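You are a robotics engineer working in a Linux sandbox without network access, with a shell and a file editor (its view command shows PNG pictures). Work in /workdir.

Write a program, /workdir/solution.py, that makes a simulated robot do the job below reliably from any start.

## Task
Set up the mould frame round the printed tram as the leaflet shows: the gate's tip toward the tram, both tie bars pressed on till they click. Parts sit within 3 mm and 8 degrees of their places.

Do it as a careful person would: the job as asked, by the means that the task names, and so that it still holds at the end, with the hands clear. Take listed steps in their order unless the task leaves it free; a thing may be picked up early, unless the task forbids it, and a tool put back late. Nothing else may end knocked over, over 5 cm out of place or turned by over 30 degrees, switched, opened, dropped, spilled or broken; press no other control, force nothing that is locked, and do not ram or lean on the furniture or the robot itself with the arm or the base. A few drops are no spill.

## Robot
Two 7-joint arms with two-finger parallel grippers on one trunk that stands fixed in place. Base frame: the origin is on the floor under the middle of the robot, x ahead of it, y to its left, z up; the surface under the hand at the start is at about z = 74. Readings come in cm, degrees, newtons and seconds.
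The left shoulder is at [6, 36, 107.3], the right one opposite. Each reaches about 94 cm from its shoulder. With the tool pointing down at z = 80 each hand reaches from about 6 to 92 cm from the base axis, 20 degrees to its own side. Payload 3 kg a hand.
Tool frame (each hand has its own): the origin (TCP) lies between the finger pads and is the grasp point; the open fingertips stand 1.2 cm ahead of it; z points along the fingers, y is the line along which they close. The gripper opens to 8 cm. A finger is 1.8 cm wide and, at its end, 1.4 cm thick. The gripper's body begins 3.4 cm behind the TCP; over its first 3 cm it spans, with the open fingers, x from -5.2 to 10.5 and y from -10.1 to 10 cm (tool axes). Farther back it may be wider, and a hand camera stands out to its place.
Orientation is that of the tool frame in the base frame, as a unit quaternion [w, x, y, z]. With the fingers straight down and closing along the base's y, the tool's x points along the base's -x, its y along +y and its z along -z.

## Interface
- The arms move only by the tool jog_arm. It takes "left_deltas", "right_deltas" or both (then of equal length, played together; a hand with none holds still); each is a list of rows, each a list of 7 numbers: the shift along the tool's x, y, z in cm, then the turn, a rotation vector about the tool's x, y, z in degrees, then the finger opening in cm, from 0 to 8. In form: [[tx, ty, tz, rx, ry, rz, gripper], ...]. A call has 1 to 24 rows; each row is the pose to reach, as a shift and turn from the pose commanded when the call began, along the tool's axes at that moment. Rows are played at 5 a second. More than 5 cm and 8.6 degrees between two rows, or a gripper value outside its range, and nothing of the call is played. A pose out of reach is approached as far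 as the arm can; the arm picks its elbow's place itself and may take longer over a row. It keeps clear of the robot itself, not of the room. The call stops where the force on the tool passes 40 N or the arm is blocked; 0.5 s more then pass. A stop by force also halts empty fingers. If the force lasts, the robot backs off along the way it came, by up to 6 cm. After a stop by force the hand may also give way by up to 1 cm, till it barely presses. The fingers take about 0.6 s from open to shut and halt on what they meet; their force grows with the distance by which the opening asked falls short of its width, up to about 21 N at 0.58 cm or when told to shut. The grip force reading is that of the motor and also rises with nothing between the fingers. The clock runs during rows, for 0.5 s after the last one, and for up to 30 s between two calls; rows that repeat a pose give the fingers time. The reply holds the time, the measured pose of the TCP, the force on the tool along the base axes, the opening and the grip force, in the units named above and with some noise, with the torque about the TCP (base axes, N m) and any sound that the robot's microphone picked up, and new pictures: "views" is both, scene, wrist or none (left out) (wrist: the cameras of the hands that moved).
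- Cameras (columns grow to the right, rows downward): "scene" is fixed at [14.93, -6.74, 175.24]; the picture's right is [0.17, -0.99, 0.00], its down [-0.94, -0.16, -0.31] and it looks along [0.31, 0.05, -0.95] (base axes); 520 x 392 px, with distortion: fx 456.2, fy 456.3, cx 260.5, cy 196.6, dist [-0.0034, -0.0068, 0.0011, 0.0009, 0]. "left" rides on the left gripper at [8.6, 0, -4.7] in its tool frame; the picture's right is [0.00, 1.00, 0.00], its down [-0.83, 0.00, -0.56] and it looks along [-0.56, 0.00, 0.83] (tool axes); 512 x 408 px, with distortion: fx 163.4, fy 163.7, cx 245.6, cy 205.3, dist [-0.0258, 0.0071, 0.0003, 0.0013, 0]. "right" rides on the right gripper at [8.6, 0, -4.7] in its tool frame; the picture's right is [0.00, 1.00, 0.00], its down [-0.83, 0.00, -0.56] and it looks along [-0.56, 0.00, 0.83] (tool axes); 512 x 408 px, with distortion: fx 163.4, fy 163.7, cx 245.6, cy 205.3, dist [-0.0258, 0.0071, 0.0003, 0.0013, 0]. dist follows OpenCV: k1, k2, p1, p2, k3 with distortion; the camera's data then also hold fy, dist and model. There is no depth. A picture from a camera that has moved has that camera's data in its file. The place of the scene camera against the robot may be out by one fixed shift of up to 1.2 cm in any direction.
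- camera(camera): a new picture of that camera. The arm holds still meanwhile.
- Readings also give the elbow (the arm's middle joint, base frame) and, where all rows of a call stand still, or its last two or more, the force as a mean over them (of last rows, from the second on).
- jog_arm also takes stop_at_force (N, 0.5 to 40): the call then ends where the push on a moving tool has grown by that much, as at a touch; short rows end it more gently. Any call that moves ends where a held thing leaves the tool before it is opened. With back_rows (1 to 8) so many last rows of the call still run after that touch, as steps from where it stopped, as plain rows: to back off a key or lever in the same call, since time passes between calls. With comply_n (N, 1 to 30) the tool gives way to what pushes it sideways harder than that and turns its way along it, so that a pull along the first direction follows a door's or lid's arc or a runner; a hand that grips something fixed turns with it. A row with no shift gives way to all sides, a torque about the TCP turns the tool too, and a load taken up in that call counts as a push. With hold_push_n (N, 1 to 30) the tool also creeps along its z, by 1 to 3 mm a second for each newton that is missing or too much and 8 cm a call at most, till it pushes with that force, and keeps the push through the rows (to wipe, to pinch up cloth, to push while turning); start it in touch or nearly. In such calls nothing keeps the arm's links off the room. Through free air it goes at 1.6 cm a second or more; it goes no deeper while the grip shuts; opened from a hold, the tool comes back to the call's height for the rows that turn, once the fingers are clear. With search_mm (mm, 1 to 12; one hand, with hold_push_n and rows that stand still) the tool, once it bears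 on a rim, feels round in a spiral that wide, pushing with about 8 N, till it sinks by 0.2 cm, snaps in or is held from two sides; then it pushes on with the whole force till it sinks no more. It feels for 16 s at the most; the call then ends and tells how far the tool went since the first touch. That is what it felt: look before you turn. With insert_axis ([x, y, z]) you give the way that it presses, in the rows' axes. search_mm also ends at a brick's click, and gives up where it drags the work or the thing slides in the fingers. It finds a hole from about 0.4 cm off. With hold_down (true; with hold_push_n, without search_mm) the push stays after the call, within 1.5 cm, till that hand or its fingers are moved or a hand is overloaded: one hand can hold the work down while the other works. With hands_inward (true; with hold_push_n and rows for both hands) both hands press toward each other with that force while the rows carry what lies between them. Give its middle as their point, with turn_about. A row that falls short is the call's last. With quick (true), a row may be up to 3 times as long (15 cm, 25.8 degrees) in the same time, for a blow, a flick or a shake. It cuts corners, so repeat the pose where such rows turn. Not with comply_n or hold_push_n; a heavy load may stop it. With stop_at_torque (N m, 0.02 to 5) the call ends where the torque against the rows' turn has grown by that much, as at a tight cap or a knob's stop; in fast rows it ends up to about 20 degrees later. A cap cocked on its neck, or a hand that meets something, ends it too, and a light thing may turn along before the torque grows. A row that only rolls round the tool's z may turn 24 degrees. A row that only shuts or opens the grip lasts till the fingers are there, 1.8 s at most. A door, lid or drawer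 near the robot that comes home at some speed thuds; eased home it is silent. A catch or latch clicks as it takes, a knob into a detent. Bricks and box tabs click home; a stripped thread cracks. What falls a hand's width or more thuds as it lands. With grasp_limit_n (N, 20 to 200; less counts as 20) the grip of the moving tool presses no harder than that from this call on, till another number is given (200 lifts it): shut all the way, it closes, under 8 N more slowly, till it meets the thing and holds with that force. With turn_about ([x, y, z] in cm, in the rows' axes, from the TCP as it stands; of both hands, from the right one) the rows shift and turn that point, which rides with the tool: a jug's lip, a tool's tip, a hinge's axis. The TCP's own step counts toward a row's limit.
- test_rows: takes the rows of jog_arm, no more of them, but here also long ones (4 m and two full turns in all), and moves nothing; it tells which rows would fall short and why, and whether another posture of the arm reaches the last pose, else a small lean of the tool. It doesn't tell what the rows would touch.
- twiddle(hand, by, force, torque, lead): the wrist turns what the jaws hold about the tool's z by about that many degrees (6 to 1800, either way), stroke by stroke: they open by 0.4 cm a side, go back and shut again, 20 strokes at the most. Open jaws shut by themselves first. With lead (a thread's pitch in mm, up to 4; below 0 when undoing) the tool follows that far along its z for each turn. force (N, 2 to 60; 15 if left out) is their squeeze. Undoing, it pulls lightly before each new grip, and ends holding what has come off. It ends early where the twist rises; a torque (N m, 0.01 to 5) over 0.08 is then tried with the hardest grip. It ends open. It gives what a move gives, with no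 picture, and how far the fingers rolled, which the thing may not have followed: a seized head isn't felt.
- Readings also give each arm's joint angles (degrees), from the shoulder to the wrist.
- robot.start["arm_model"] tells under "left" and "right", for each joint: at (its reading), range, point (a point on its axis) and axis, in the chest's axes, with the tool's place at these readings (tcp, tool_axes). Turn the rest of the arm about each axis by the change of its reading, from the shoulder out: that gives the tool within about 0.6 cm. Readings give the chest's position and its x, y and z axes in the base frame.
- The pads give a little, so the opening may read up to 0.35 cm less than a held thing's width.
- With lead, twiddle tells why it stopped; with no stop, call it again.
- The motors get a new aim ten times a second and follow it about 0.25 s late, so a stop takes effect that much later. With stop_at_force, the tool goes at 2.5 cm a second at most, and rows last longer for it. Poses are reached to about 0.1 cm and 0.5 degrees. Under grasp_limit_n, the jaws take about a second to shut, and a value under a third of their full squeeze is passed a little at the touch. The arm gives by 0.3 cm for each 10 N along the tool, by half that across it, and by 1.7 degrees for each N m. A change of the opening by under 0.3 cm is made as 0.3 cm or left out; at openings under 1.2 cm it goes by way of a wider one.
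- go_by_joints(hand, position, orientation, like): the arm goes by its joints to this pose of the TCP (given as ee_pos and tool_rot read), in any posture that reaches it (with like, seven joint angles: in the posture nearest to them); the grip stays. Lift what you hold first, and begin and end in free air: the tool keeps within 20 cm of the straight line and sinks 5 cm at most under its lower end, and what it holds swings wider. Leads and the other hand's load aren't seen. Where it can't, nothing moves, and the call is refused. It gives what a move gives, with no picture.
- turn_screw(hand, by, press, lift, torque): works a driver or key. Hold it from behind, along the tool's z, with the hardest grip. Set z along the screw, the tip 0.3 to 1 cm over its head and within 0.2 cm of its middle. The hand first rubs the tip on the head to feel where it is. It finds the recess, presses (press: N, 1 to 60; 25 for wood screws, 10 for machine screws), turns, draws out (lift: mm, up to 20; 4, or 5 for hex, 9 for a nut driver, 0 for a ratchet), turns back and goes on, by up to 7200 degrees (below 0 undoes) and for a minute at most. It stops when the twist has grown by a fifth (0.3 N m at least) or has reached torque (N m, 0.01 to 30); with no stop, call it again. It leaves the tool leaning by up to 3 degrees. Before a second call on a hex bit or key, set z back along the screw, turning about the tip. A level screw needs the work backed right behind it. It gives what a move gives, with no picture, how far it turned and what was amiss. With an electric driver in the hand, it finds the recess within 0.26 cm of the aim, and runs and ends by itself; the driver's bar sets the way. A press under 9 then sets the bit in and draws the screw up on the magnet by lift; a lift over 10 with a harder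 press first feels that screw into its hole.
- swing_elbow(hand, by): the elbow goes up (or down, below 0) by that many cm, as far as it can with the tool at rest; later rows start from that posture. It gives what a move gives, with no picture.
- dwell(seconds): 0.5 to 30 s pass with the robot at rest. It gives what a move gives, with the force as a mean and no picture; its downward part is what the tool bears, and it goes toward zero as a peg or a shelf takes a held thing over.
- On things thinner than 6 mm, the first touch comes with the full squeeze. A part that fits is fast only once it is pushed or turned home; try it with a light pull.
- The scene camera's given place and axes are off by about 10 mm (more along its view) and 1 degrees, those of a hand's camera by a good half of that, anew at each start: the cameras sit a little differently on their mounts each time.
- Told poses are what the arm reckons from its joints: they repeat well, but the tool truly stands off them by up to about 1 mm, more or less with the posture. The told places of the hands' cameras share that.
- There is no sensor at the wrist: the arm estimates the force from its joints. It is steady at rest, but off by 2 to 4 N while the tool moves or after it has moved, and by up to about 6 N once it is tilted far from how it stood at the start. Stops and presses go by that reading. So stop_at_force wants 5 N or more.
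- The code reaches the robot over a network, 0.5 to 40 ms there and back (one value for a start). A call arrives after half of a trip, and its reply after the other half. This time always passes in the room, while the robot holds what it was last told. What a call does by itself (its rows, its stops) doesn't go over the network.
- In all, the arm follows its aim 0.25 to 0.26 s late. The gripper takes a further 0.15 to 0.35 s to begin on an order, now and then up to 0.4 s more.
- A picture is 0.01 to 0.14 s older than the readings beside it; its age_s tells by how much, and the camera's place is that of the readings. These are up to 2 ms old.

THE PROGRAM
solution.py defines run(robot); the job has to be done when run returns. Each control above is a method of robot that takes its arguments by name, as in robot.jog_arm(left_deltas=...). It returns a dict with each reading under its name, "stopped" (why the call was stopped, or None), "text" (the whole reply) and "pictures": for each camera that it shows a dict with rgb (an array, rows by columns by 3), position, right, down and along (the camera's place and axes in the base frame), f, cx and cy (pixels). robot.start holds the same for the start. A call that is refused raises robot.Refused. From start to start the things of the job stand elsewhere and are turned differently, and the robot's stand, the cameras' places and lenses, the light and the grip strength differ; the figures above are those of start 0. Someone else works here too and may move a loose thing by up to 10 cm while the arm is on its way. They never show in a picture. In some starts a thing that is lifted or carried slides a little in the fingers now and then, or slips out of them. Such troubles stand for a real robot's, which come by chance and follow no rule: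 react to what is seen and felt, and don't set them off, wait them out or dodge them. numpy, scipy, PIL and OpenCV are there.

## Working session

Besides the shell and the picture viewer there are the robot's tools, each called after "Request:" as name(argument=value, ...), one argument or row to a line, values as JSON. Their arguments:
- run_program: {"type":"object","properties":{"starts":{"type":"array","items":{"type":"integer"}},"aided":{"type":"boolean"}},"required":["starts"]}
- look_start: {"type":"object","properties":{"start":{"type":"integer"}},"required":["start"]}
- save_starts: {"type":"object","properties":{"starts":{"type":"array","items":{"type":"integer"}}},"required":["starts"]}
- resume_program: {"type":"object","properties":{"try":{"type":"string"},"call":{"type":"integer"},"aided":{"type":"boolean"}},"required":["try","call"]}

Start 0 reads:
time: 0.0
left_ee_pos: [51.75, 25.08, 101.44]
left_tool_rot: [0.0, -0.001, 1.0, 0.0]
left_wrist_force: [0.0, 0.0, 0.0]
left_wrist_torque: [0.0, 0.0, 0.0]
left_grip_width: 7.99
left_grasp_force: 0.0
left_joint angles: [7.7, -9.1, 5.6, 137.9, 1.2, 51.2, 12.6]
left_elbow: [8.99, 34.81, 139.84]
right_ee_pos: [61.62, -26.33, 108.93]
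right_tool_rot: [0.001, 0.0, 1.0, 0.0]
right_wrist_force: [0.0, 0.0, 0.0]
right_wrist_torque: [0.0, 0.0, 0.0]
right_grip_width: 7.99
right_grasp_force: 0.1
right_joint angles: [5.3, 2.1, 4.6, 113.2, -0.2, 64.6, 10.0]
right_elbow: [15.31, -34.5, 138.62]
chest position: [0.01, 0.01, 107.31]
chest axes: [[1.0, 0.0004, 0.0], [-0.0004, 1.0, 0.0], [0.0, 0.0, 1.0]]
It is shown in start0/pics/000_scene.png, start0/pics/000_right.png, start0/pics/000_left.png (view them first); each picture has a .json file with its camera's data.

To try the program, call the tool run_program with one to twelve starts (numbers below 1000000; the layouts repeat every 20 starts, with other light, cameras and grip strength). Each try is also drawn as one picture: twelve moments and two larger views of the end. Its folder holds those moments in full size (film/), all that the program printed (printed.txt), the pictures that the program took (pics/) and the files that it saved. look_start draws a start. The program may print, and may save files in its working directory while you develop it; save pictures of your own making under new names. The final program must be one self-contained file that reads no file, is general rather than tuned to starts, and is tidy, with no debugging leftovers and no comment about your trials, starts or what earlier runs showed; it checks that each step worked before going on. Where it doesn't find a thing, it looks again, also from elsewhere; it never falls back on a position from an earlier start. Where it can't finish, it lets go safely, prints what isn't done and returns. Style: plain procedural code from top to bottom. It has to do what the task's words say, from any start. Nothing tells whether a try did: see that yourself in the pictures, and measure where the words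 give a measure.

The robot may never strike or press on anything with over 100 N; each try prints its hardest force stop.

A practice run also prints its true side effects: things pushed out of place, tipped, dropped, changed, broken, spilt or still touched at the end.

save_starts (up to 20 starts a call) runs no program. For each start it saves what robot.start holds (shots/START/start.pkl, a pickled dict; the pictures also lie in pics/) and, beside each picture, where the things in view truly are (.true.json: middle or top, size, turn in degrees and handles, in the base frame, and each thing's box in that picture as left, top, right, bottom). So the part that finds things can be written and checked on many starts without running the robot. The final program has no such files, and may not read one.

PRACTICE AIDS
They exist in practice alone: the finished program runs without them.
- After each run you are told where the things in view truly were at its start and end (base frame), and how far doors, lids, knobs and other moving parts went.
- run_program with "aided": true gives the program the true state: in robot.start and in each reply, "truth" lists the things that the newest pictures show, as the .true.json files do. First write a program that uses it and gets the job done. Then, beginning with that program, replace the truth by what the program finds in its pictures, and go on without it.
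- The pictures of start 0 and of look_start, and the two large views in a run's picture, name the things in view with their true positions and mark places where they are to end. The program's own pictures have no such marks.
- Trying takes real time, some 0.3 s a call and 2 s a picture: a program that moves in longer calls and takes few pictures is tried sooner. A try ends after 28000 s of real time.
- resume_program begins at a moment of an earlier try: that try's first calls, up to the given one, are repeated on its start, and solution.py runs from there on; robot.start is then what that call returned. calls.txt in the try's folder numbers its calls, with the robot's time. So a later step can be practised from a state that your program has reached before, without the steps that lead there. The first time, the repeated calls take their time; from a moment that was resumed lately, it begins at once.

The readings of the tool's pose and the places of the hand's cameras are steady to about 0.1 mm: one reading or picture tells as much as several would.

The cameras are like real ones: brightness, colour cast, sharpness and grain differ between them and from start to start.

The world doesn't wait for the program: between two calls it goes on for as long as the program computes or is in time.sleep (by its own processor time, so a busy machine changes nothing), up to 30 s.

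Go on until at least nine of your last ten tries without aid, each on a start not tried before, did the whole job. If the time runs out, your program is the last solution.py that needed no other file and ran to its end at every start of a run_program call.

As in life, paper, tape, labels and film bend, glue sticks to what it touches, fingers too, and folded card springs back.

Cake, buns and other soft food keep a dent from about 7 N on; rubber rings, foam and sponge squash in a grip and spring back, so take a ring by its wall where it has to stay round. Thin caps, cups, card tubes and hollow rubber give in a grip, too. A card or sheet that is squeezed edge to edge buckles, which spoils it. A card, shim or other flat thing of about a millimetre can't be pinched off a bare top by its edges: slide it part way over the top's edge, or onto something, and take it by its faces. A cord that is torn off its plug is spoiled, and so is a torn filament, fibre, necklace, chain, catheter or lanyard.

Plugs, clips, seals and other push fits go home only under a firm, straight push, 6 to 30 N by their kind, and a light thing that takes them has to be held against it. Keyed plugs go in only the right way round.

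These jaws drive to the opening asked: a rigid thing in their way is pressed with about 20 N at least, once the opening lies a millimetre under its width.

```bash
cd /workdir; ls -laR . | head -50; cat start0/pics/*.json; nproc; free -g; python3 -c "import cv2, scipy, numpy, sys; print(cv2.__version__, scipy.__version__, numpy.__version__, sys.version)"
```

```text
.:
total 16
drwxr-xr-x  4 agent agent 4096 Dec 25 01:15 .
drwxr-xr-x 22 root  root  4096 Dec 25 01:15 ..
drwxr-xr-x  2 agent agent 4096 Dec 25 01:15 pics
drwxr-xr-x  3 agent agent 4096 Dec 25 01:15 start0

./pics:
total 8
drwxr-xr-x 2 agent agent 4096 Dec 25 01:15 .
drwxr-xr-x 4 agent agent 4096 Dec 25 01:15 ..

./start0:
total 12
drwxr-xr-x 3 agent agent 4096 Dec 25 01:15 .
drwxr-xr-x 4 agent agent 4096 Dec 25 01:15 ..
drwxr-xr-x 2 agent agent 4096 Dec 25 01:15 pics

./start0/pics:
total 948
drwxr-xr-x 2 agent agent   4096 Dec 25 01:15 .
drwxr-xr-x 3 agent agent   4096 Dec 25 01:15 ..
-rw-r--r-- 1 agent agent    271 Jan  1  1970 000_left.json
-rw-r--r-- 1 agent agent 312749 Jan  1  1970 000_left.png
-rw-r--r-- 1 agent agent    270 Jan  1  1970 000_right.json
-rw-r--r-- 1 agent agent 336175 Jan  1  1970 000_right.png
-rw-r--r-- 1 agent agent    275 Jan  1  1970 000_scene.json
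-rw-r--r-- 1 agent agent 293303 Jan  1  1970 000_scene.png
{"position": [43.14, 25.14, 106.26], "right": [-0.0025, 1.0, 0.0011], "down": [0.8273, 0.0015, 0.5617], "along": [0.5617, 0.0023, -0.8273], "f": 163.4, "cx": 245.6, "cy": 205.3, "fy": 163.7, "dist": [-0.0258, 0.0071, 0.0003, 0.0013, 0], "model": "radial", "age_s": 0.041}{"position": [53.03, -26.35, 113.67], "right": [-0.001, 1.0, 0.0009], "down": [0.8266, 0.0003, 0.5629], "along": [0.5629, 0.0013, -0.8266], "f": 163.4, "cx": 245.6, "cy": 205.3, "fy": 163.7, "dist": [-0.0258, 0.0071, 0.0003, 0.0013, 0], "model": "radial", "age_s": 0.03}{"position": [14.93, -6.74, 175.24], "right": [0.1718, -0.9851, 0.0], "down": [-0.9364, -0.1633, -0.3105], "along": [0.3059, 0.0533, -0.9506], "f": 456.2, "cx": 260.5, "cy": 196.6, "fy": 456.3, "dist": [-0.0034, -0.0068, 0.0011, 0.0009, 0], "model": "radial", "age_s": 0.118}2
               total        used        free      shared  buff/cache   available
Mem:               3           0           3           0           0           3
Swap:              0           0           0
4.12.0 1.16.1 2.3.5 3.13.15 (main, Aug  5 2026, 12:25:43) [GCC 15.3.0]
```

View /workdir/start0/pics/000_scene.png

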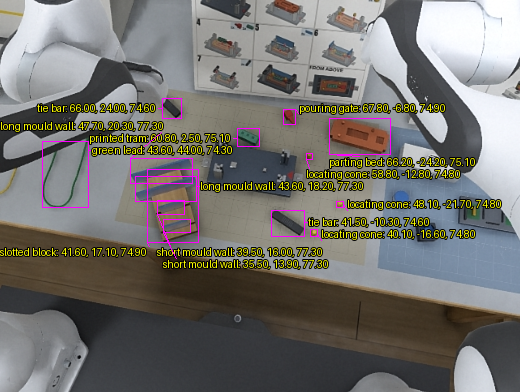

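View /workdir/start0/pics/000_right.png

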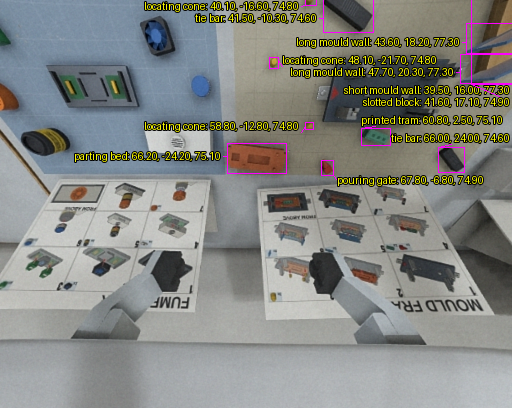

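View /workdir/start0/pics/000_left.png

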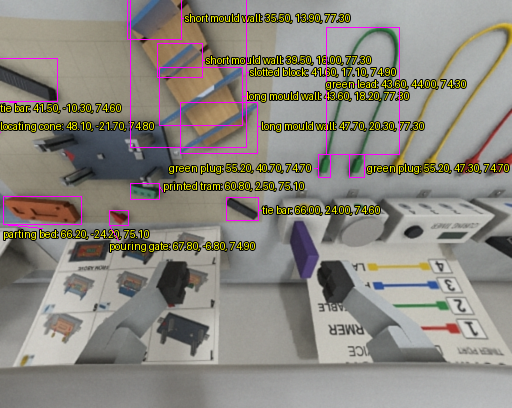

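Request:
save_starts(
  starts=[0,1,2,3,4,5,6,7,8,9,10,11,12,13,14,15,16,17,18,19],
)

```text
shots/0: start.pkl, pics/000_scene.true.json, pics/000_right.true.json, pics/000_left.true.json
shots/1: start.pkl, pics/000_scene.true.json, pics/000_right.true.json, pics/000_left.true.json
shots/2: start.pkl, pics/000_scene.true.json, pics/000_right.true.json, pics/000_left.true.json
shots/3: start.pkl, pics/000_scene.true.json, pics/000_right.true.json, pics/000_left.true.json
shots/4: start.pkl, pics/000_scene.true.json, pics/000_right.true.json, pics/000_left.true.json
shots/5: start.pkl, pics/000_scene.true.json, pics/000_right.true.json, pics/000_left.true.json
shots/6: start.pkl, pics/000_scene.true.json, pics/000_right.true.json, pics/000_left.true.json
shots/7: start.pkl, pics/000_scene.true.json, pics/000_right.true.json, pics/000_left.true.json
shots/8: start.pkl, pics/000_scene.true.json, pics/000_right.true.json, pics/000_left.true.json
shots/9: start.pkl, pics/000_scene.true.json, pics/000_right.true.json, pics/000_left.true.json
shots/10: start.pkl, pics/000_scene.true.json, pics/000_right.true.json, pics/000_left.true.json
shots/11: start.pkl, pics/000_scene.true.json, pics/000_right.true.json, pics/000_left.true.json
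shots/12: start.pkl, pics/000_scene.true.json, pics/000_right.true.json, pics/000_left.true.json
shots/13: start.pkl, pics/000_scene.true.json, pics/000_right.true.json, pics/000_left.true.json
shots/14: start.pkl, pics/000_scene.true.json, pics/000_right.true.json, pics/000_left.true.json
shots/15: start.pkl, pics/000_scene.true.json, pics/000_right.true.json, pics/000_left.true.json
shots/16: start.pkl, pics/000_scene.true.json, pics/000_right.true.json, pics/000_left.true.json
shots/17: start.pkl, pics/000_scene.true.json, pics/000_right.true.json, pics/000_left.true.json
shots/18: start.pkl, pics/000_scene.true.json, pics/000_right.true.json, pics/000_left.true.json
shots/19: start.pkl, pics/000_scene.true.json, pics/000_right.true.json, pics/000_left.true.json
```

Request:
look_start(
  start=1,
)

```text
time: 0.0
left_ee_pos: [43.39, 33.56, 105.78]
left_tool_rot: [0.0, -0.001, 1.0, 0.0]
left_wrist_force: [0.0, 0.0, 0.0]
left_wrist_torque: [0.0, 0.0, 0.0]
left_grip_width: 8.0
left_grasp_force: 0.1
left_joint angles: [2.6, -29.9, 1.0, 150.4, 0.6, 59.6, 3.3]
left_elbow: [-2.61, 36.19, 138.81]
right_ee_pos: [67.61, -2.76, 104.08]
right_tool_rot: [0.001, -0.001, 1.0, 0.0]
right_wrist_force: [0.0, 0.0, 0.0]
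right_wrist_torque: [0.0, 0.0, 0.0]
right_grip_width: 8.0
right_grasp_force: 0.0
right_joint angles: [24.3, 28.8, 5.2, 82.6, -2.7, 68.6, 29.8]
right_elbow: [26.1, -26.11, 131.01]
chest position: [-0.0, 0.02, 107.3]
chest axes: [[1.0, 0.0, 0.0], [0.0, 1.0, 0.0], [0.0, 0.0, 1.0]]
pictures: runs/002_start1/pics/000_scene.png, runs/002_start1/pics/000_right.png, runs/002_start1/pics/000_left.png
```

```bash
cd /workdir; ls -R shots/0 runs; cat shots/0/pics/000_scene.true.json; python3 -c "
import pickle
d=pickle.load(open('shots/0/start.pkl','rb'))
for k,v in d.items():
    if k=='pictures':
        for c,p in v.items(): print(c,{a:(b if a!='rgb' else b.shape) for a,b in p.items()})
    else: print(k,repr(v))
"
```

```text
runs:
002_start1

runs/002_start1:
pics

runs/002_start1/pics:
000_left.json
000_left.png
000_right.json
000_right.png
000_scene.json
000_scene.png

shots/0:
pics
start.pkl

shots/0/pics:
000_left.json
000_left.png
000_left.true.json
000_right.json
000_right.png
000_right.true.json
000_scene.json
000_scene.png
000_scene.true.json
{"time_s": 0.0, "things": [{"name": "parting bed", "centre": [66.2, -24.2, 75.1], "size": [13.9, 5.7, 2.3], "yaw": -96.0, "tilt": 0, "foot_top_z": [74.0, 76.3], "box": [329, 118, 390, 154]}, {"name": "printed tram", "centre": [60.8, 2.5, 75.1], "size": [5.2, 2.0, 2.2], "yaw": 73.0, "tilt": 0, "foot_top_z": [74.0, 76.1], "box": [237, 128, 259, 146]}, {"name": "pouring gate", "centre": [67.8, -6.8, 74.9], "size": [3.8, 1.8, 1.9], "yaw": 36.0, "tilt": 0, "foot_top_z": [74.0, 75.9], "box": [283, 109, 295, 124]}, {"name": "locating cone", "centre": [58.8, -12.8, 74.8], "size": [1.4, 1.4, 1.7], "yaw": -63.0, "tilt": 0, "foot_top_z": [74.0, 75.7], "box": [306, 153, 312, 159]}, {"name": "locating cone", "centre": [40.1, -16.6, 74.8], "size":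 [1.4, 1.4, 1.7], "yaw": 0.0, "tilt": 0, "foot_top_z": [74.0, 75.7], "box": [310, 229, 317, 236]}, {"name": "locating cone", "centre": [48.1, -21.7, 74.8], "size": [1.4, 1.4, 1.7], "yaw": -35.0, "tilt": 0, "foot_top_z": [74.0, 75.7], "box": [336, 201, 343, 207]}, {"name": "long mould wall", "centre": [47.7, 20.3, 77.3], "size": [13.6, 0.4, 5.1], "yaw": -62.0, "tilt": 0, "foot_top_z": [74.8, 79.9], "box": [130, 158, 192, 183]}, {"name": "long mould wall", "centre": [43.6, 18.2, 77.3], "size": [13.6, 0.4, 5.1], "yaw": -62.0, "tilt": 0, "foot_top_z": [74.8, 79.9], "box": [135, 176, 196, 201]}, {"name": "short mould wall", "centre": [39.5, 16.0, 77.3], "size": [5.4, 0.4, 5.1], "yaw": -62.0, "tilt": 0, "foot_top_z": [74.8, 79.9], "box": [157, 200, 184, 214]}, {"name": "short mould wall", "centre": [35.5, 13.9, 77.3], "size": [5.4, 0.4, 5.1], "yaw": -62.0, "tilt": 0, "foot_top_z": [74.8, 79.9], "box": [163, 219, 190, 232]}, {"name": "tie bar", "centre": [66.0, 24.0, 74.6], "size": [1.8, 8.1, 1.3], "yaw": -35.0, "tilt": 0, "foot_top_z": [74.0, 75.3], "box": [162, 98, 181, 118]}, {"name": "tie bar", "centre": [41.5, -10.3, 74.6], "size": [1.8, 8.1, 1.3], "yaw": -24.0, "tilt": 0, "foot_top_z": [74.0, 75.3], "box": [271, 210, 304, 236]}, {"name": "slotted block", "centre": [41.6, 17.1, 74.9], "size": [8.0, 17.6, 1.8], "yaw": -62.0, "tilt": 0, "foot_top_z": [74.0, 75.8], "box": [147, 169, 198, 242]}, {"name": "green plug", "centre": [55.2, 40.7, 74.7], "size": [1.4, 1.4, 4.8], "yaw": -90.0, "tilt": 90, "foot_top_z": [74.0, 75.4]}, {"name": "green lead", "centre": [43.6, 44.0, 74.3], "corners": [[36.4, 45.8, 74.2], [36.3, 41.4, 74.2], [53.0, 40.7, 74.7], [53.0, 47.3, 74.7]], "top_z": 74.7, "box": [42, 141, 88, 207]}, {"name": "green plug", "centre": [55.2, 47.3, 74.7], "size": [1.4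, 1.4, 4.8], "yaw": -90.0, "tilt": 90, "foot_top_z": [74.0, 75.4]}]}stopped None
text 'time: 0.0\nleft_ee_pos: [51.75, 25.08, 101.44]\nleft_tool_rot: [0.0, -0.001, 1.0, 0.0]\nleft_wrist_force: [0.0, 0.0, 0.0]\nleft_wrist_torque: [0.0, 0.0, 0.0]\nleft_grip_width: 7.99\nleft_grasp_force: 0.0\nleft_joint angles: [7.7, -9.1, 5.6, 137.9, 1.2, 51.2, 12.6]\nleft_elbow: [8.99, 34.81, 139.84]\nright_ee_pos: [61.62, -26.33, 108.93]\nright_tool_rot: [0.001, 0.0, 1.0, 0.0]\nright_wrist_force: [0.0, 0.0, 0.0]\nright_wrist_torque: [0.0, 0.0, 0.0]\nright_grip_width: 7.99\nright_grasp_force: 0.1\nright_joint angles: [5.3, 2.1, 4.6, 113.2, -0.2, 64.6, 10.0]\nright_elbow: [15.31, -34.5, 138.62]\nchest position: [0.01, 0.01, 107.31]\nchest axes: [[1.0, 0.0004, 0.0], [-0.0004, 1.0, 0.0], [0.0, 0.0, 1.0]]'
time 0.0
left_ee_pos [51.75, 25.08, 101.44]
left_tool_rot [0.0, -0.001, 1.0, 0.0]
left_wrist_force [0.0, 0.0, 0.0]
left_wrist_torque [0.0, 0.0, 0.0]
left_grip_width 7.99
left_grasp_force 0.0
left_joint angles [7.7, -9.1, 5.6, 137.9, 1.2, 51.2, 12.6]
left_elbow [8.99, 34.81, 139.84]
right_ee_pos [61.62, -26.33, 108.93]
right_tool_rot [0.001, 0.0, 1.0, 0.0]
right_wrist_force [0.0, 0.0, 0.0]
right_wrist_torque [0.0, 0.0, 0.0]
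right_grip_width 7.99
right_grasp_force 0.1
right_joint angles [5.3, 2.1, 4.6, 113.2, -0.2, 64.6, 10.0]
right_elbow [15.31, -34.5, 138.62]
chest position [0.01, 0.01, 107.31]
chest axes [[1.0, 0.0004, 0.0], [-0.0004, 1.0, 0.0], [0.0, 0.0, 1.0]]
scene {'position': array([ 14.93,  -6.74, 175.24]), 'right': array([ 0.1718, -0.9851,  0.    ]), 'down': array([-0.9364, -0.1633, -0.3105]), 'along': array([ 0.3059,  0.0533, -0.9506]), 'f': 456.2, 'cx': 260.5, 'cy': 196.6, 'fy': 456.3, 'dist': array([-0.0034, -0.0068,  0.0011,  0.0009,  0.    ]), 'model': 'radial', 'age_s': 0.118, 'rgb': (392, 520, 3)}
right {'position': array([ 53.03, -26.35, 113.67]), 'right': array([-1.e-03,  1.e+00,  9.e-04]), 'down': array([8.266e-01, 3.000e-04, 5.629e-01]), 'along': array([ 0.5629,  0.0013, -0.8266]), 'f': 163.4, 'cx': 245.6, 'cy': 205.3, 'fy': 163.7, 'dist': array([-0.0258,  0.0071,  0.0003,  0.0013,  0.    ]), 'model': 'radial', 'age_s': 0.03, 'rgb': (408, 512, 3)}
left {'position': array([ 43.14,  25.14, 106.26]), 'right': array([-0.0025,  1.    ,  0.0011]), 'down': array([0.8273, 0.0015, 0.5617]), 'along': array([ 0.5617,  0.0023, -0.8273]), 'f': 163.4, 'cx': 245.6, 'cy': 205.3, 'fy': 163.7, 'dist': array([-0.0258,  0.0071,  0.0003,  0.0013,  0.    ]), 'model': 'radial', 'age_s': 0.041, 'rgb': (408, 512, 3)}
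arm_model {'left': {'at': [7.71, -9.1, 5.64, 137.9, 1.17, 51.15, 12.62], 'range': [[-164.0, 164.0], [-99.0, 99.0], [-164.0, 164.0], [6.0, 174.0], [-164.0, 164.0], [-33.0, 179.0], [-209.0, 119.0]], 'point': [[6.0, 36.0, 0.0], [6.0, 36.0, 0.0], [1.05, 36.67, 31.2], [8.97, 34.78, 32.5], [43.18, 26.99, 14.85], [43.18, 26.99, 14.85], [51.77, 25.07, 4.15]], 'axis': [[0.0, 0.0, -1.0], [0.1341, 0.991, 0.0], [0.1568, -0.0212, -0.9874], [0.2297, 0.9732, 0.0155], [-0.7603, 0.1694, 0.6271], [0.2172, 0.9761, -0.0003], [-0.0001, 0.0003, 1.0]], 'slides': [False, False, False, False, False, False, False], 'tcp': [51.77, 25.07, -5.85], 'tool_axes': [[-1.0, -0.0013, -0.0001], [-0.0013, 1.0, -0.0003], [0.0001, -0.0003, -1.0]]}, 'right': {'at': [5.33, 2.08, 4.58, 113.24, -0.22, 64.61, 10.02], 'range': [[-164.0, 164.0], [-99.0, 99.0], [-164.0, 164.0], [6.0, 174.0], [-164.0, 164.0], [-33.0, 179.0], [-209.0, 119.0]], 'point': [[6.0, -36.0, 0.0], [6.0, -36.0, 0.0], [7.14, -35.89, 31.58], [15.27, -34.47, 31.28], [52.93, -27.87, 22.32], [52.93, -27.87, 22.32], [61.61, -26.35, 11.63]], 'axis': [[0.0, 0.0, 1.0], [-0.0929, 0.9957, 0.0], [0.0362, 0.0034, 0.9993], [-0.172, 0.9851, 0.0029], [0.8903, 0.1567, -0.4276], [-0.1736, 0.9848, -0.0006], [0.0013, -0.0004, -1.0]], 'slides': [False, False, False, False, False, False, False], 'tcp': [61.62, -26.35, 1.63], 'tool_axes': [[-1.0, 0.0003, -0.0013], [0.0003, 1.0, -0.0004], [0.0013, -0.0004, -1.0]]}}
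```

View /workdir/runs/002_start1/pics/000_scene.png

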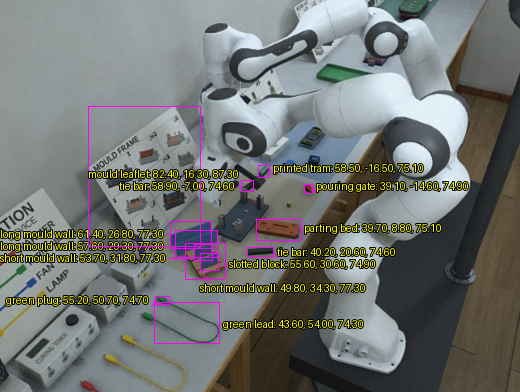

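```bash
cd /workdir; mkdir -p v; cat > montage.py <<'E'
import pickle, numpy as np, cv2
for cam in ['scene']:
  for g in range(2):
    ims=[]
    for s in range(g*10,g*10+10):
        d=pickle.load(open(f'shots/{s}/start.pkl','rb'))
        im=d['pictures'][cam]['rgb'].copy()
        im=cv2.resize(im,(520,392))
        cv2.putText(im,str(s),(5,25),0,0.8,(255,255,0),2)
        ims.append(im)
    ims+= [ims[0]*0]*2
    M=np.vstack([np.hstack(ims[i*4:i*4+4]) for i in range(3)])
    cv2.imwrite(f'v/m_{cam}{g}.png',M[...,::-1])
for s in range(20):
    d=pickle.load(open(f'shots/{s}/start.pkl','rb'))
    p=d['pictures']
    print(s,d['left_ee_pos'],d['right_ee_pos'],p['scene']['position'],p['scene']['f'],p['scene']['rgb'].shape,p['left']['f'],p['left']['rgb'].shape,p['left']['dist'], p['left']['model'], np.round(p['left']['position']-d['left_ee_pos'],2),p['left']['along'])
E
python3 montage.py
```

```text
0 [51.75, 25.08, 101.44] [61.62, -26.33, 108.93] [ 14.93  -6.74 175.24] 456.2 (392, 520, 3) 163.4 (408, 512, 3) [-0.0258  0.0071  0.0003  0.0013  0.    ] radial [-8.61  0.06  4.82] [ 0.5617  0.0023 -0.8273]
1 [43.39, 33.56, 105.78] [67.61, -2.76, 104.08] [-11.   121.35 188.47] 518.3 (392, 520, 3) 163.4 (408, 512, 3) [-0.0258  0.0071  0.0003  0.0013  0.    ] radial [-8.64 -0.07  4.79] [ 5.624e-01  7.000e-04 -8.268e-01]
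2 [62.3, 30.53, 107.1] [57.55, -28.82, 106.78] [ 25.22  76.32 108.7 ] 497.4 (392, 520, 3) 163.4 (408, 512, 3) [-0.0258  0.0071  0.0003  0.0013  0.    ] radial [-8.62 -0.07  4.82] [ 5.622e-01  4.000e-04 -8.270e-01]
3 [59.69, 30.16, 105.74] [49.33, -18.53, 103.92] [  2.55  55.76 140.62] 518.3 (392, 520, 3) 163.4 (408, 512, 3) [-0.0258  0.0071  0.0003  0.0013  0.    ] radial [-8.71 -0.04  4.73] [ 5.611e-01  6.000e-04 -8.277e-01]
4 [52.98, 39.76, 102.18] [55.74, -11.47, 107.12] [  9.05   8.32 172.42] 460.7 (392, 520, 3) 163.4 (408, 512, 3) [-0.0258  0.0071  0.0003  0.0013  0.    ] radial [-8.69  0.05  4.54] [ 5.622e-01  4.000e-04 -8.270e-01]
5 [51.48, 30.54, 101.74] [64.71, -18.93, 103.59] [  9.14 -59.8  140.78] 492.4 (392, 520, 3) 163.4 (408, 512, 3) [-0.0258  0.0071  0.0003  0.0013  0.    ] radial [-8.63 -0.05  4.82] [ 0.5629  0.0019 -0.8266]
6 [58.06, 25.41, 107.32] [64.26, -19.57, 109.87] [ 29.01 -60.65 144.77] 467.7 (392, 520, 3) 163.4 (408, 512, 3) [-0.0258  0.0071  0.0003  0.0013  0.    ] radial [-8.52  0.01  4.79] [ 0.5626 -0.0016 -0.8267]
7 [53.62, 23.74, 107.31] [61.13, -17.9, 101.22] [  7.94  57.28 131.95] 499.8 (392, 520, 3) 163.4 (408, 512, 3) [-0.0258  0.0071  0.0003  0.0013  0.    ] radial [-8.62  0.05  4.8 ] [ 0.5627  0.0009 -0.8267]
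8 [54.61, 27.65, 111.1] [59.87, -15.18, 108.2] [ 27.34 -70.46 120.9 ] 478.8 (392, 520, 3) 163.4 (408, 512, 3) [-0.0258  0.0071  0.0003  0.0013  0.    ] radial [-8.58 -0.07  4.81] [ 0.5623 -0.     -0.827 ]
9 [48.12, 38.7, 104.97] [49.86, -13.26, 102.72] [ -2.38  56.41 145.15] 518.3 (392, 520, 3) 163.4 (408, 512, 3) [-0.0258  0.0071  0.0003  0.0013  0.    ] radial [-8.57  0.03  4.78] [ 0.5629  0.0032 -0.8265]
10 [47.84, 24.06, 103.06] [55.26, -26.98, 108.23] [ 28.6   -5.36 172.47] 393.1 (392, 520, 3) 163.4 (408, 512, 3) [-0.0258  0.0071  0.0003  0.0013  0.    ] radial [-8.62  0.1   4.81] [ 5.622e-01  2.000e-04 -8.270e-01]
11 [48.68, 21.88, 106.7] [57.6, -17.98, 109.97] [ 34.57 -77.   173.88] 518.3 (392, 520, 3) 163.4 (408, 512, 3) [-0.0258  0.0071  0.0003  0.0013  0.    ] radial [-8.47 -0.02  4.81] [ 5.637e-01 -1.000e-04 -8.260e-01]
12 [50.45, 42.39, 104.28] [48.02, -7.2, 101.13] [ 13.8   26.48 172.94] 502.5 (392, 520, 3) 163.4 (408, 512, 3) [-0.0258  0.0071  0.0003  0.0013  0.    ] radial [-8.55  0.07  4.8 ] [ 0.5622  0.002  -0.8271]
13 [57.37, 22.91, 101.75] [59.96, -27.02, 109.55] [ 21.96 -62.79 139.76] 481.3 (392, 520, 3) 163.4 (408, 512, 3) [-0.0258  0.0071  0.0003  0.0013  0.    ] radial [-8.64  0.04  4.83] [ 0.5631  0.0009 -0.8264]
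14 [59.35, 34.82, 111.01] [48.31, -4.36, 111.49] [ 27.99 -50.23 142.09] 472.1 (392, 520, 3) 163.4 (408, 512, 3) [-0.0258  0.0071  0.0003  0.0013  0.    ] radial [-8.56  0.05  4.79] [ 5.630e-01  5.000e-04 -8.264e-01]
15 [60.82, 29.86, 109.32] [66.6, -20.61, 101.77] [ 37.95   7.78 175.94] 385.2 (392, 520, 3) 163.4 (408, 512, 3) [-0.0258  0.0071  0.0003  0.0013  0.    ] radial [-8.6  -0.09  4.77] [ 5.618e-01  4.000e-04 -8.273e-01]
16 [51.48, 24.59, 104.11] [59.7, -22.21, 100.82] [ 19.18  -2.53 176.26] 448.3 (392, 520, 3) 163.4 (408, 512, 3) [-0.0258  0.0071  0.0003  0.0013  0.    ] radial [-8.63 -0.05  4.81] [ 0.5611  0.0011 -0.8277]
17 [48.8, 17.76, 110.38] [56.82, -31.29, 110.7] [ 13.65 -71.5  134.32] 452.4 (392, 520, 3) 163.4 (408, 512, 3) [-0.0258  0.0071  0.0003  0.0013  0.    ] radial [-8.11 -0.05  4.24] [ 5.633e-01 -1.000e-04 -8.263e-01]
18 [49.32, 34.25, 106.7] [52.84, -10.95, 101.89] [  7.97 -54.5  131.88] 508.8 (392, 520, 3) 163.4 (408, 512, 3) [-0.0258  0.0071  0.0003  0.0013  0.    ] radial [-8.67  0.03  4.82] [ 5.633e-01 -4.000e-04 -8.263e-01]
19 [48.15, 28.5, 105.33] [51.43, -11.5, 104.18] [ 35.08 -59.93 136.25] 450.5 (392, 520, 3) 163.4 (408, 512, 3) [-0.0258  0.0071  0.0003  0.0013  0.    ] radial [-8.53  0.06  4.81] [ 5.611e-01  2.000e-04 -8.277e-01]
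```

View /workdir/v/m_scene0.png

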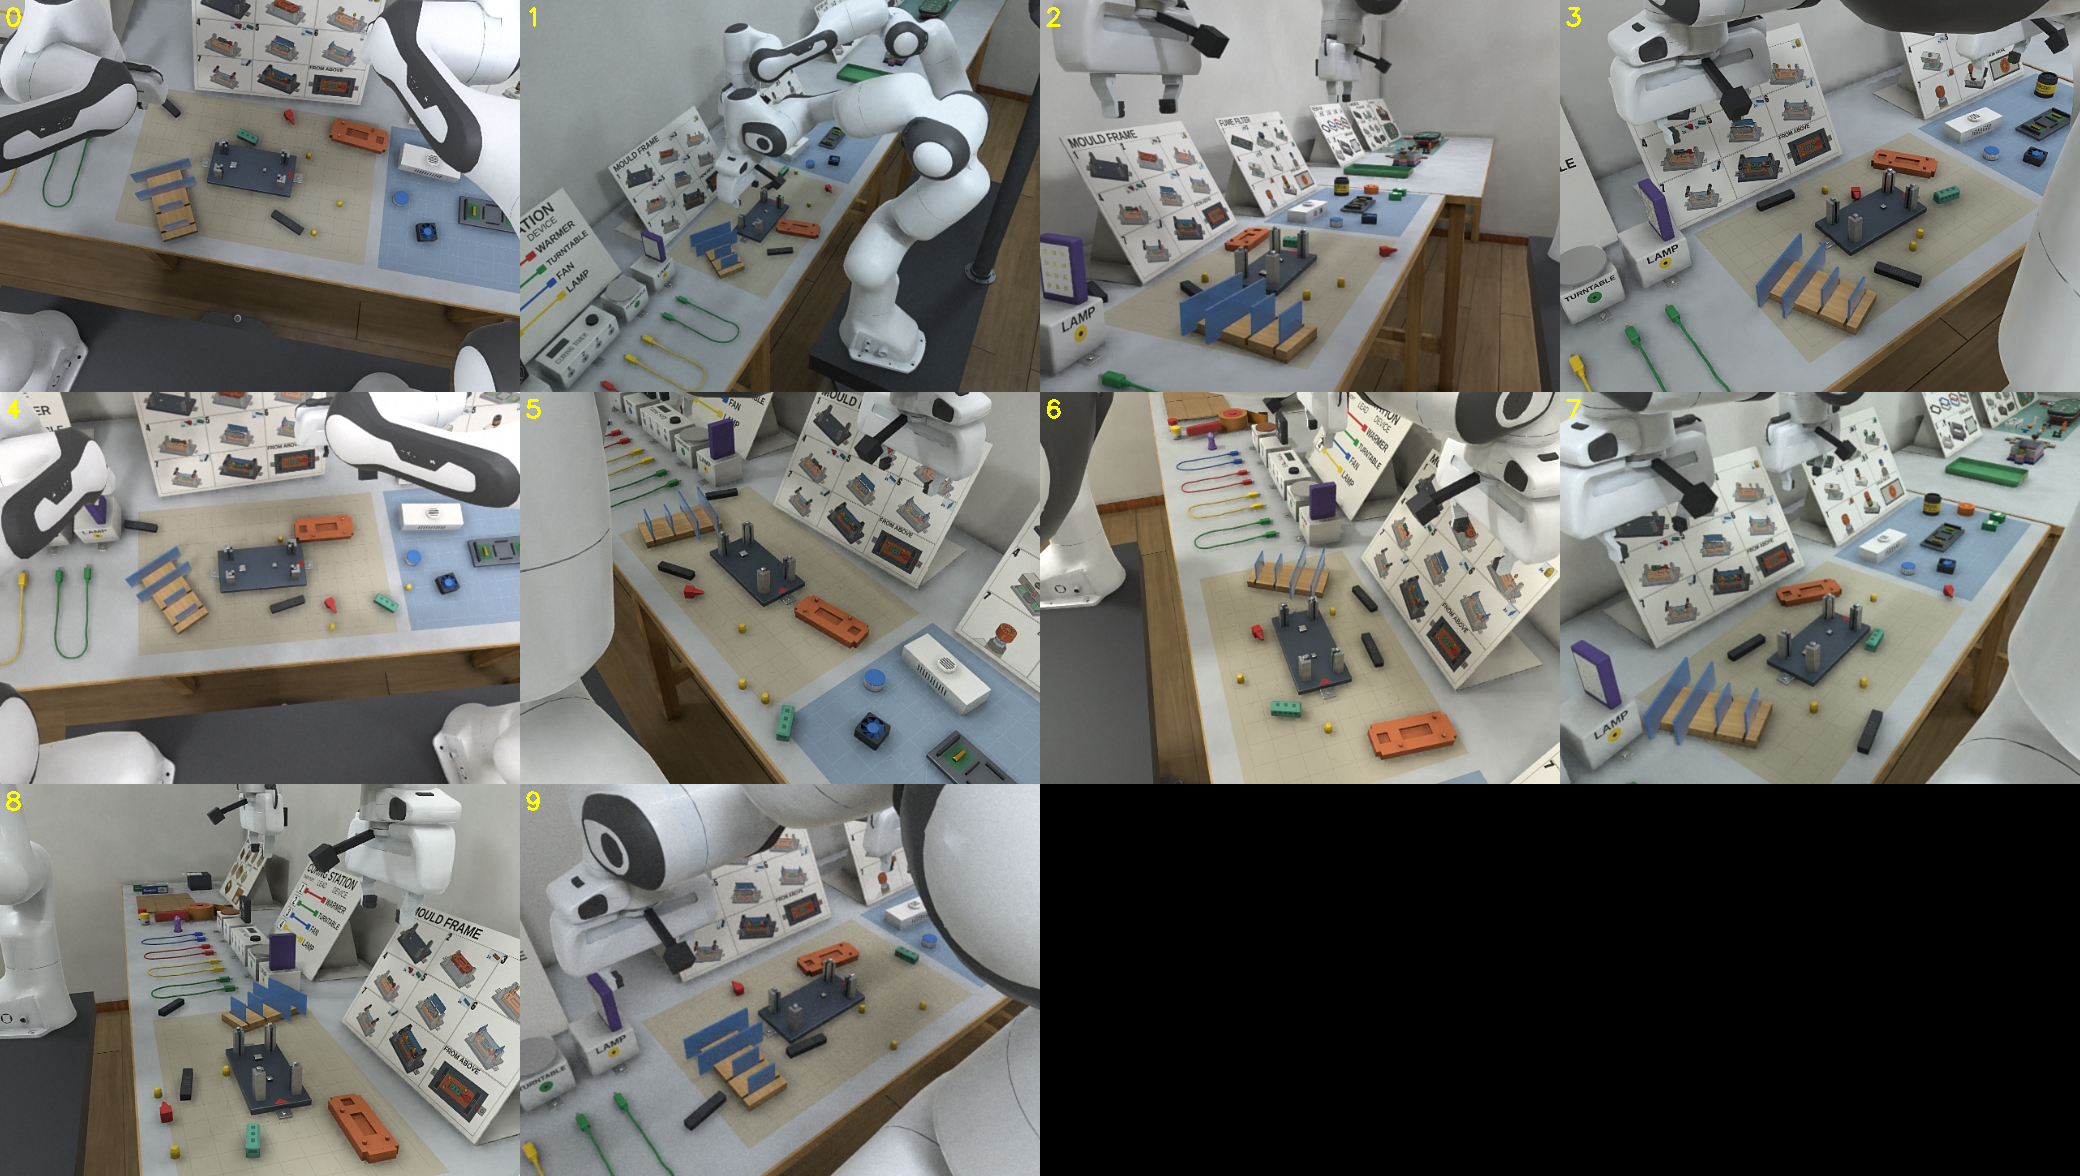

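View /workdir/v/m_scene1.png

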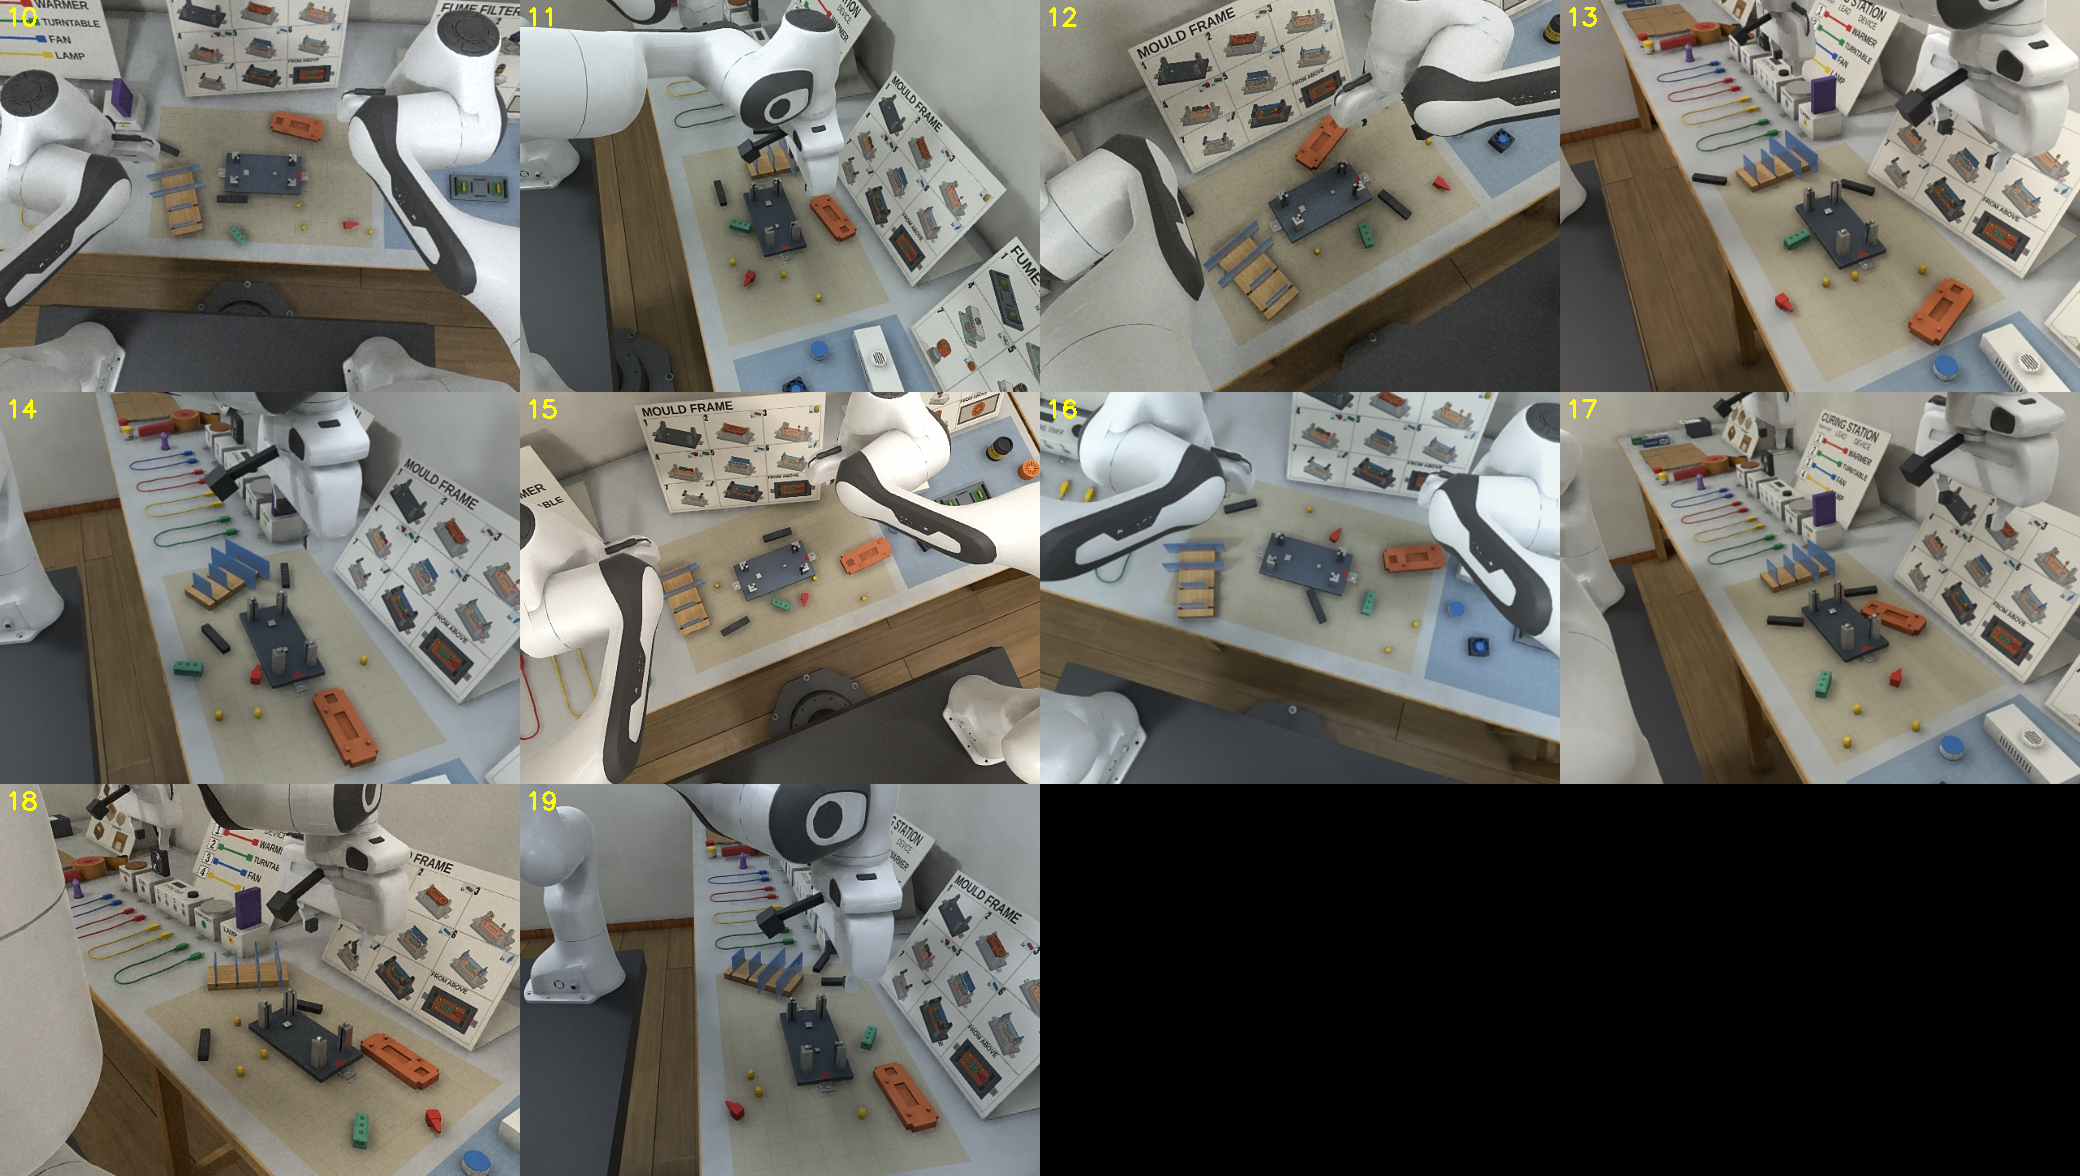

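```bash
cd /workdir; python3 - <<'E'
import json
allnames={}
for s in range(20):
    T={}
    for c in ['scene','left','right']:
        for t in json.load(open(f'shots/{s}/pics/000_{c}.true.json'))['things']:
            T[(t['name'],tuple(t['centre']))]=t
            allnames.setdefault(t['name'],t)
    short={'parting bed':'bed','printed tram':'tram','pouring gate':'gate','locating cone':'cone','tie bar':'tie','slotted block':'block','mould leaflet':'leaf'}
    print(s,' '.join(f"{short[k[0]]}({k[1][0]:.0f},{k[1][1]:.0f},{t['yaw']:.0f})" for k,t in sorted(T.items()) if k[0] in short))
for n,t in allnames.items(): print(n,t.get('size'),t['centre'])
E
```

```text
0 cone(40,-17,0) cone(48,-22,-35) cone(59,-13,-63) bed(66,-24,-96) gate(68,-7,36) tram(61,2,73) block(42,17,-62) tie(42,-10,-24) tie(66,24,-35)
1 cone(42,-4,21) cone(54,-18,-7) cone(69,-3,-120) leaf(82,16,-91) bed(40,9,15) gate(39,-15,-40) tram(58,-16,-91) block(56,31,-123) tie(40,21,126) tie(59,-7,166)
2 cone(49,-3,-118) cone(53,4,-6) cone(73,4,-101) bed(76,-20,-87) gate(44,-23,34) tram(65,-21,10) tie(71,10,59) tie(87,16,-119)
3 cone(47,-0,128) cone(48,-4,154) cone(70,2,106) bed(66,-18,33) gate(64,-2,-34) tram(53,-16,-103) block(49,20,-67) tie(44,7,-65) tie(74,12,175)
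4 cone(32,-9,92) cone(40,-28,131) cone(55,-0,109) bed(56,-11,90) gate(37,-10,22) tram(36,-22,-129) block(43,26,-59) tie(38,0,13) tie(61,33,-14)
5 cone(34,-18,-119) cone(36,-22,-78) cone(41,-8,15) bed(55,-16,-76) gate(39,6,137) tram(35,-28,42) block(47,27,-101) tie(39,14,29) tie(62,34,-109)
6 cone(33,-4,-6) cone(45,-18,117) cone(56,8,122) leaf(79,4,-88) bed(58,-24,175) gate(39,6,101) tram(40,-13,-22) block(50,22,-121) tie(60,-4,-2) tie(64,10,-171)
7 cone(36,-0,83) cone(40,9,107) cone(48,-25,146) leaf(80,-8,-96) bed(60,-18,55) gate(35,-36,-53) tram(40,-12,98) block(52,20,-69) tie(30,8,-167) tie(59,4,172)
8 cone(29,-1,-62) cone(30,-16,-132) cone(41,3,-39) leaf(81,-4,-87) bed(58,-18,89) gate(30,-6,-87) tram(41,-17,74) block(54,24,-69) tie(34,1,169) tie(35,34,-43)
9 cone(35,0,87) cone(39,-12,-52) cone(46,-2,104) bed(62,-8,81) gate(67,14,173) tram(52,-22,9) block(49,26,-91) tie(45,36,-170) tie(45,13,171)
10 cone(39,-33,-77) cone(39,-16,-161) cone(45,-14,25) bed(66,-14,78) gate(40,-28,99) tram(36,1,-134) block(45,16,-75) tie(46,3,2) tie(59,22,-21)
11 cone(45,-10,91) cone(56,-16,-81) cone(61,-24,52) bed(72,-4,-78) gate(48,-15,48) tram(49,-0,144) block(65,19,-90) tie(47,12,0) tie(65,32,79)
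12 cone(38,11,81) cone(48,-23,-125) cone(61,-20,159) bed(60,-2,-66) gate(38,-19,22) tram(36,1,167) tie(39,-8,106) tie(63,31,94)
13 cone(49,-12,-27) cone(54,-13,125) cone(66,-17,-110) bed(63,-26,24) gate(40,-14,104) tram(49,0,-170) block(55,25,-81) tie(39,28,-129) tie(68,10,-143)
14 cone(37,-3,-55) cone(43,-4,162) cone(66,0,131) bed(56,-11,90) gate(46,4,-119) tram(34,9,-24) block(48,31,-61) tie(41,15,18) tie(62,29,-18)
15 cone(42,-20,87) cone(52,-9,158) cone(60,16,22) leaf(87,-2,-106) bed(52,-25,94) gate(47,-4,-26) tram(49,2,-133) block(59,25,-89) tie(48,15,8) tie(67,-4,-3)
16 cone(38,-18,74) cone(46,-22,124) cone(66,8,60) bed(61,-19,112) gate(62,0,159) tram(48,-11,0) block(42,28,-72) tie(44,0,129) tie(62,24,-148)
17 cone(38,-32,121) cone(43,-26,-117) cone(50,-34,106) bed(64,-8,117) gate(54,-24,-143) tram(41,-19,48) block(54,19,-88) tie(43,3,-126) tie(63,4,72)
18 cone(44,0,91) cone(50,1,-176) cone(52,12,64) bed(66,-15,-93) gate(59,-28,52) tram(49,-22,-141) block(64,25,-125) tie(43,11,-37) tie(65,8,-153)
19 cone(40,-1,36) cone(40,-6,-106) cone(57,-13,-81) bed(65,-10,97) gate(36,-9,-54) tram(64,4,57) block(46,30,-126) tie(62,34,145) tie(64,25,-99)
parting bed [13.9, 5.7, 2.3] [66.2, -24.2, 75.1]
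printed tram [5.2, 2.0, 2.2] [60.8, 2.5, 75.1]
pouring gate [3.8, 1.8, 1.9] [67.8, -6.8, 74.9]
locating cone [1.4, 1.4, 1.7] [58.8, -12.8, 74.8]
long mould wall [13.6, 0.4, 5.1] [47.7, 20.3, 77.3]
short mould wall [5.4, 0.4, 5.1] [39.5, 16.0, 77.3]
tie bar [1.8, 8.1, 1.3] [66.0, 24.0, 74.6]
slotted block [8.0, 17.6, 1.8] [41.6, 17.1, 74.9]
green plug [1.4, 1.4, 4.8] [55.2, 40.7, 74.7]
green lead None [43.6, 44.0, 74.3]
mould leaflet [42.0, 19.3, 26.5] [82.4, 16.3, 87.3]
dust filter [3.4, 3.4, 2.0] [61.8, -40.5, 75.0]
filter housing [14.0, 5.6, 4.0] [61.8, -36.5, 76.0]
yellow plug [1.4, 1.4, 4.8] [50.1, 60.7, 74.7]
filter fan [4.0, 4.0, 2.0] [44.8, -37.0, 75.0]
```

```bash
cd /workdir; cat > lib0.py <<'E'
import numpy as np, pickle, cv2, time
from scipy.spatial.transform import Rotation as Rot
S={}
def rot_of(q): return Rot.from_quat([q[1],q[2],q[3],q[0]]).as_matrix()
def pose(h): return np.array(S['r'][h+'_ee_pos'],float), rot_of(S['r'][h+'_tool_rot'])
def Rz(a): return Rot.from_euler('z',a,degrees=True).as_matrix()
def Ry(a): return Rot.from_euler('y',a,degrees=True).as_matrix()
def Rx(a): return Rot.from_euler('x',a,degrees=True).as_matrix()
DOWN=np.diag([-1.,1,-1])
def down(yaw=0,pitch=0): return Rz(yaw)@Ry(pitch)@DOWN
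def init(robot):
    S['robot']=robot; S['r']=robot.start; S['g']={'left':8,'right':8}; S['n']=0
def move(h,p,R=None,g=None,step=4.0,ang=8.0,**kw):
    if g is not None: S['g'][h]=g
    while True:
        p0,R0=pose(h)
        if R is None: R=R0
        d=R0.T@(np.array(p,float)-p0); w=Rot.from_matrix(R0.T@R).as_rotvec(degrees=True)
        n=int(max(1,np.ceil(np.linalg.norm(d)/step),np.ceil(np.linalg.norm(w)/ang)))
        rows=[[*(d*k/n),*(w*k/n),S['g'][h]] for k in range(1,min(n,24)+1)]
        r=S['robot'].jog_arm(**{h+'_deltas':[[float(x) for x in q] for q in rows]},**kw)
        S['r']=r
        if n<=24 or r['stopped']: return r
def snap(h,name):
    r=S['robot'].camera(camera=h)
    pic=r['pictures'][h]
    d=dict(pic); 
    if h!='scene': d['pose']=pose(h)
    d['truth']=r.get('truth')
    pickle.dump(d,open(name+'.pkl','wb'))
    cv2.imwrite(name+'.png',pic['rgb'][...,::-1])
    return r
def aim(cam,target,yaw=0):
    """tool pose so that camera at cam looks at target (in the vertical plane)"""
    cam=np.array(cam,float); v=np.array(target,float)-cam
    if np.hypot(v[0],v[1])>1e-6: yaw=np.degrees(np.arctan2(v[1],v[0]))
    el=np.degrees(np.arctan2(np.hypot(v[0],v[1]),-v[2]))
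    R=down(yaw,-(el-34.2))
    return cam-R@np.array([8.6,0,-4.7]),R
E
cat > main0.py <<'E'
def run(robot):
    init(robot)
    print(robot.start.get('truth'))
    r=move('left',[50,35,105],down()); print(r['text'])
    r=move('right',[55,-10,100],down()); 
    r=snap('right','a0'); print(r['text'], r.keys())
    for i,(y) in enumerate([-16,-4,8]):
        for j,(x,z) in enumerate([(60,90),(67,99)]):
            p,R=aim([x,y,z],[x+10,y,z-7.5])
            r=move('right',p,R); print(p,pose('right')[0],r['stopped'])
            snap('right',f'l{i}{j}')
    move('right',[50,0,100],down())
    p,R=aim([52,0,90],[52,0,74])
    r=move('right',p,R); print(p,pose('right')[0],r['stopped'])
    snap('right','b0')
    r=move('right',[52,0,86],down()); snap('right','b1')
    snap('scene','s0')
E
cat lib0.py main0.py > solution.py
```

```text
(no output)
```

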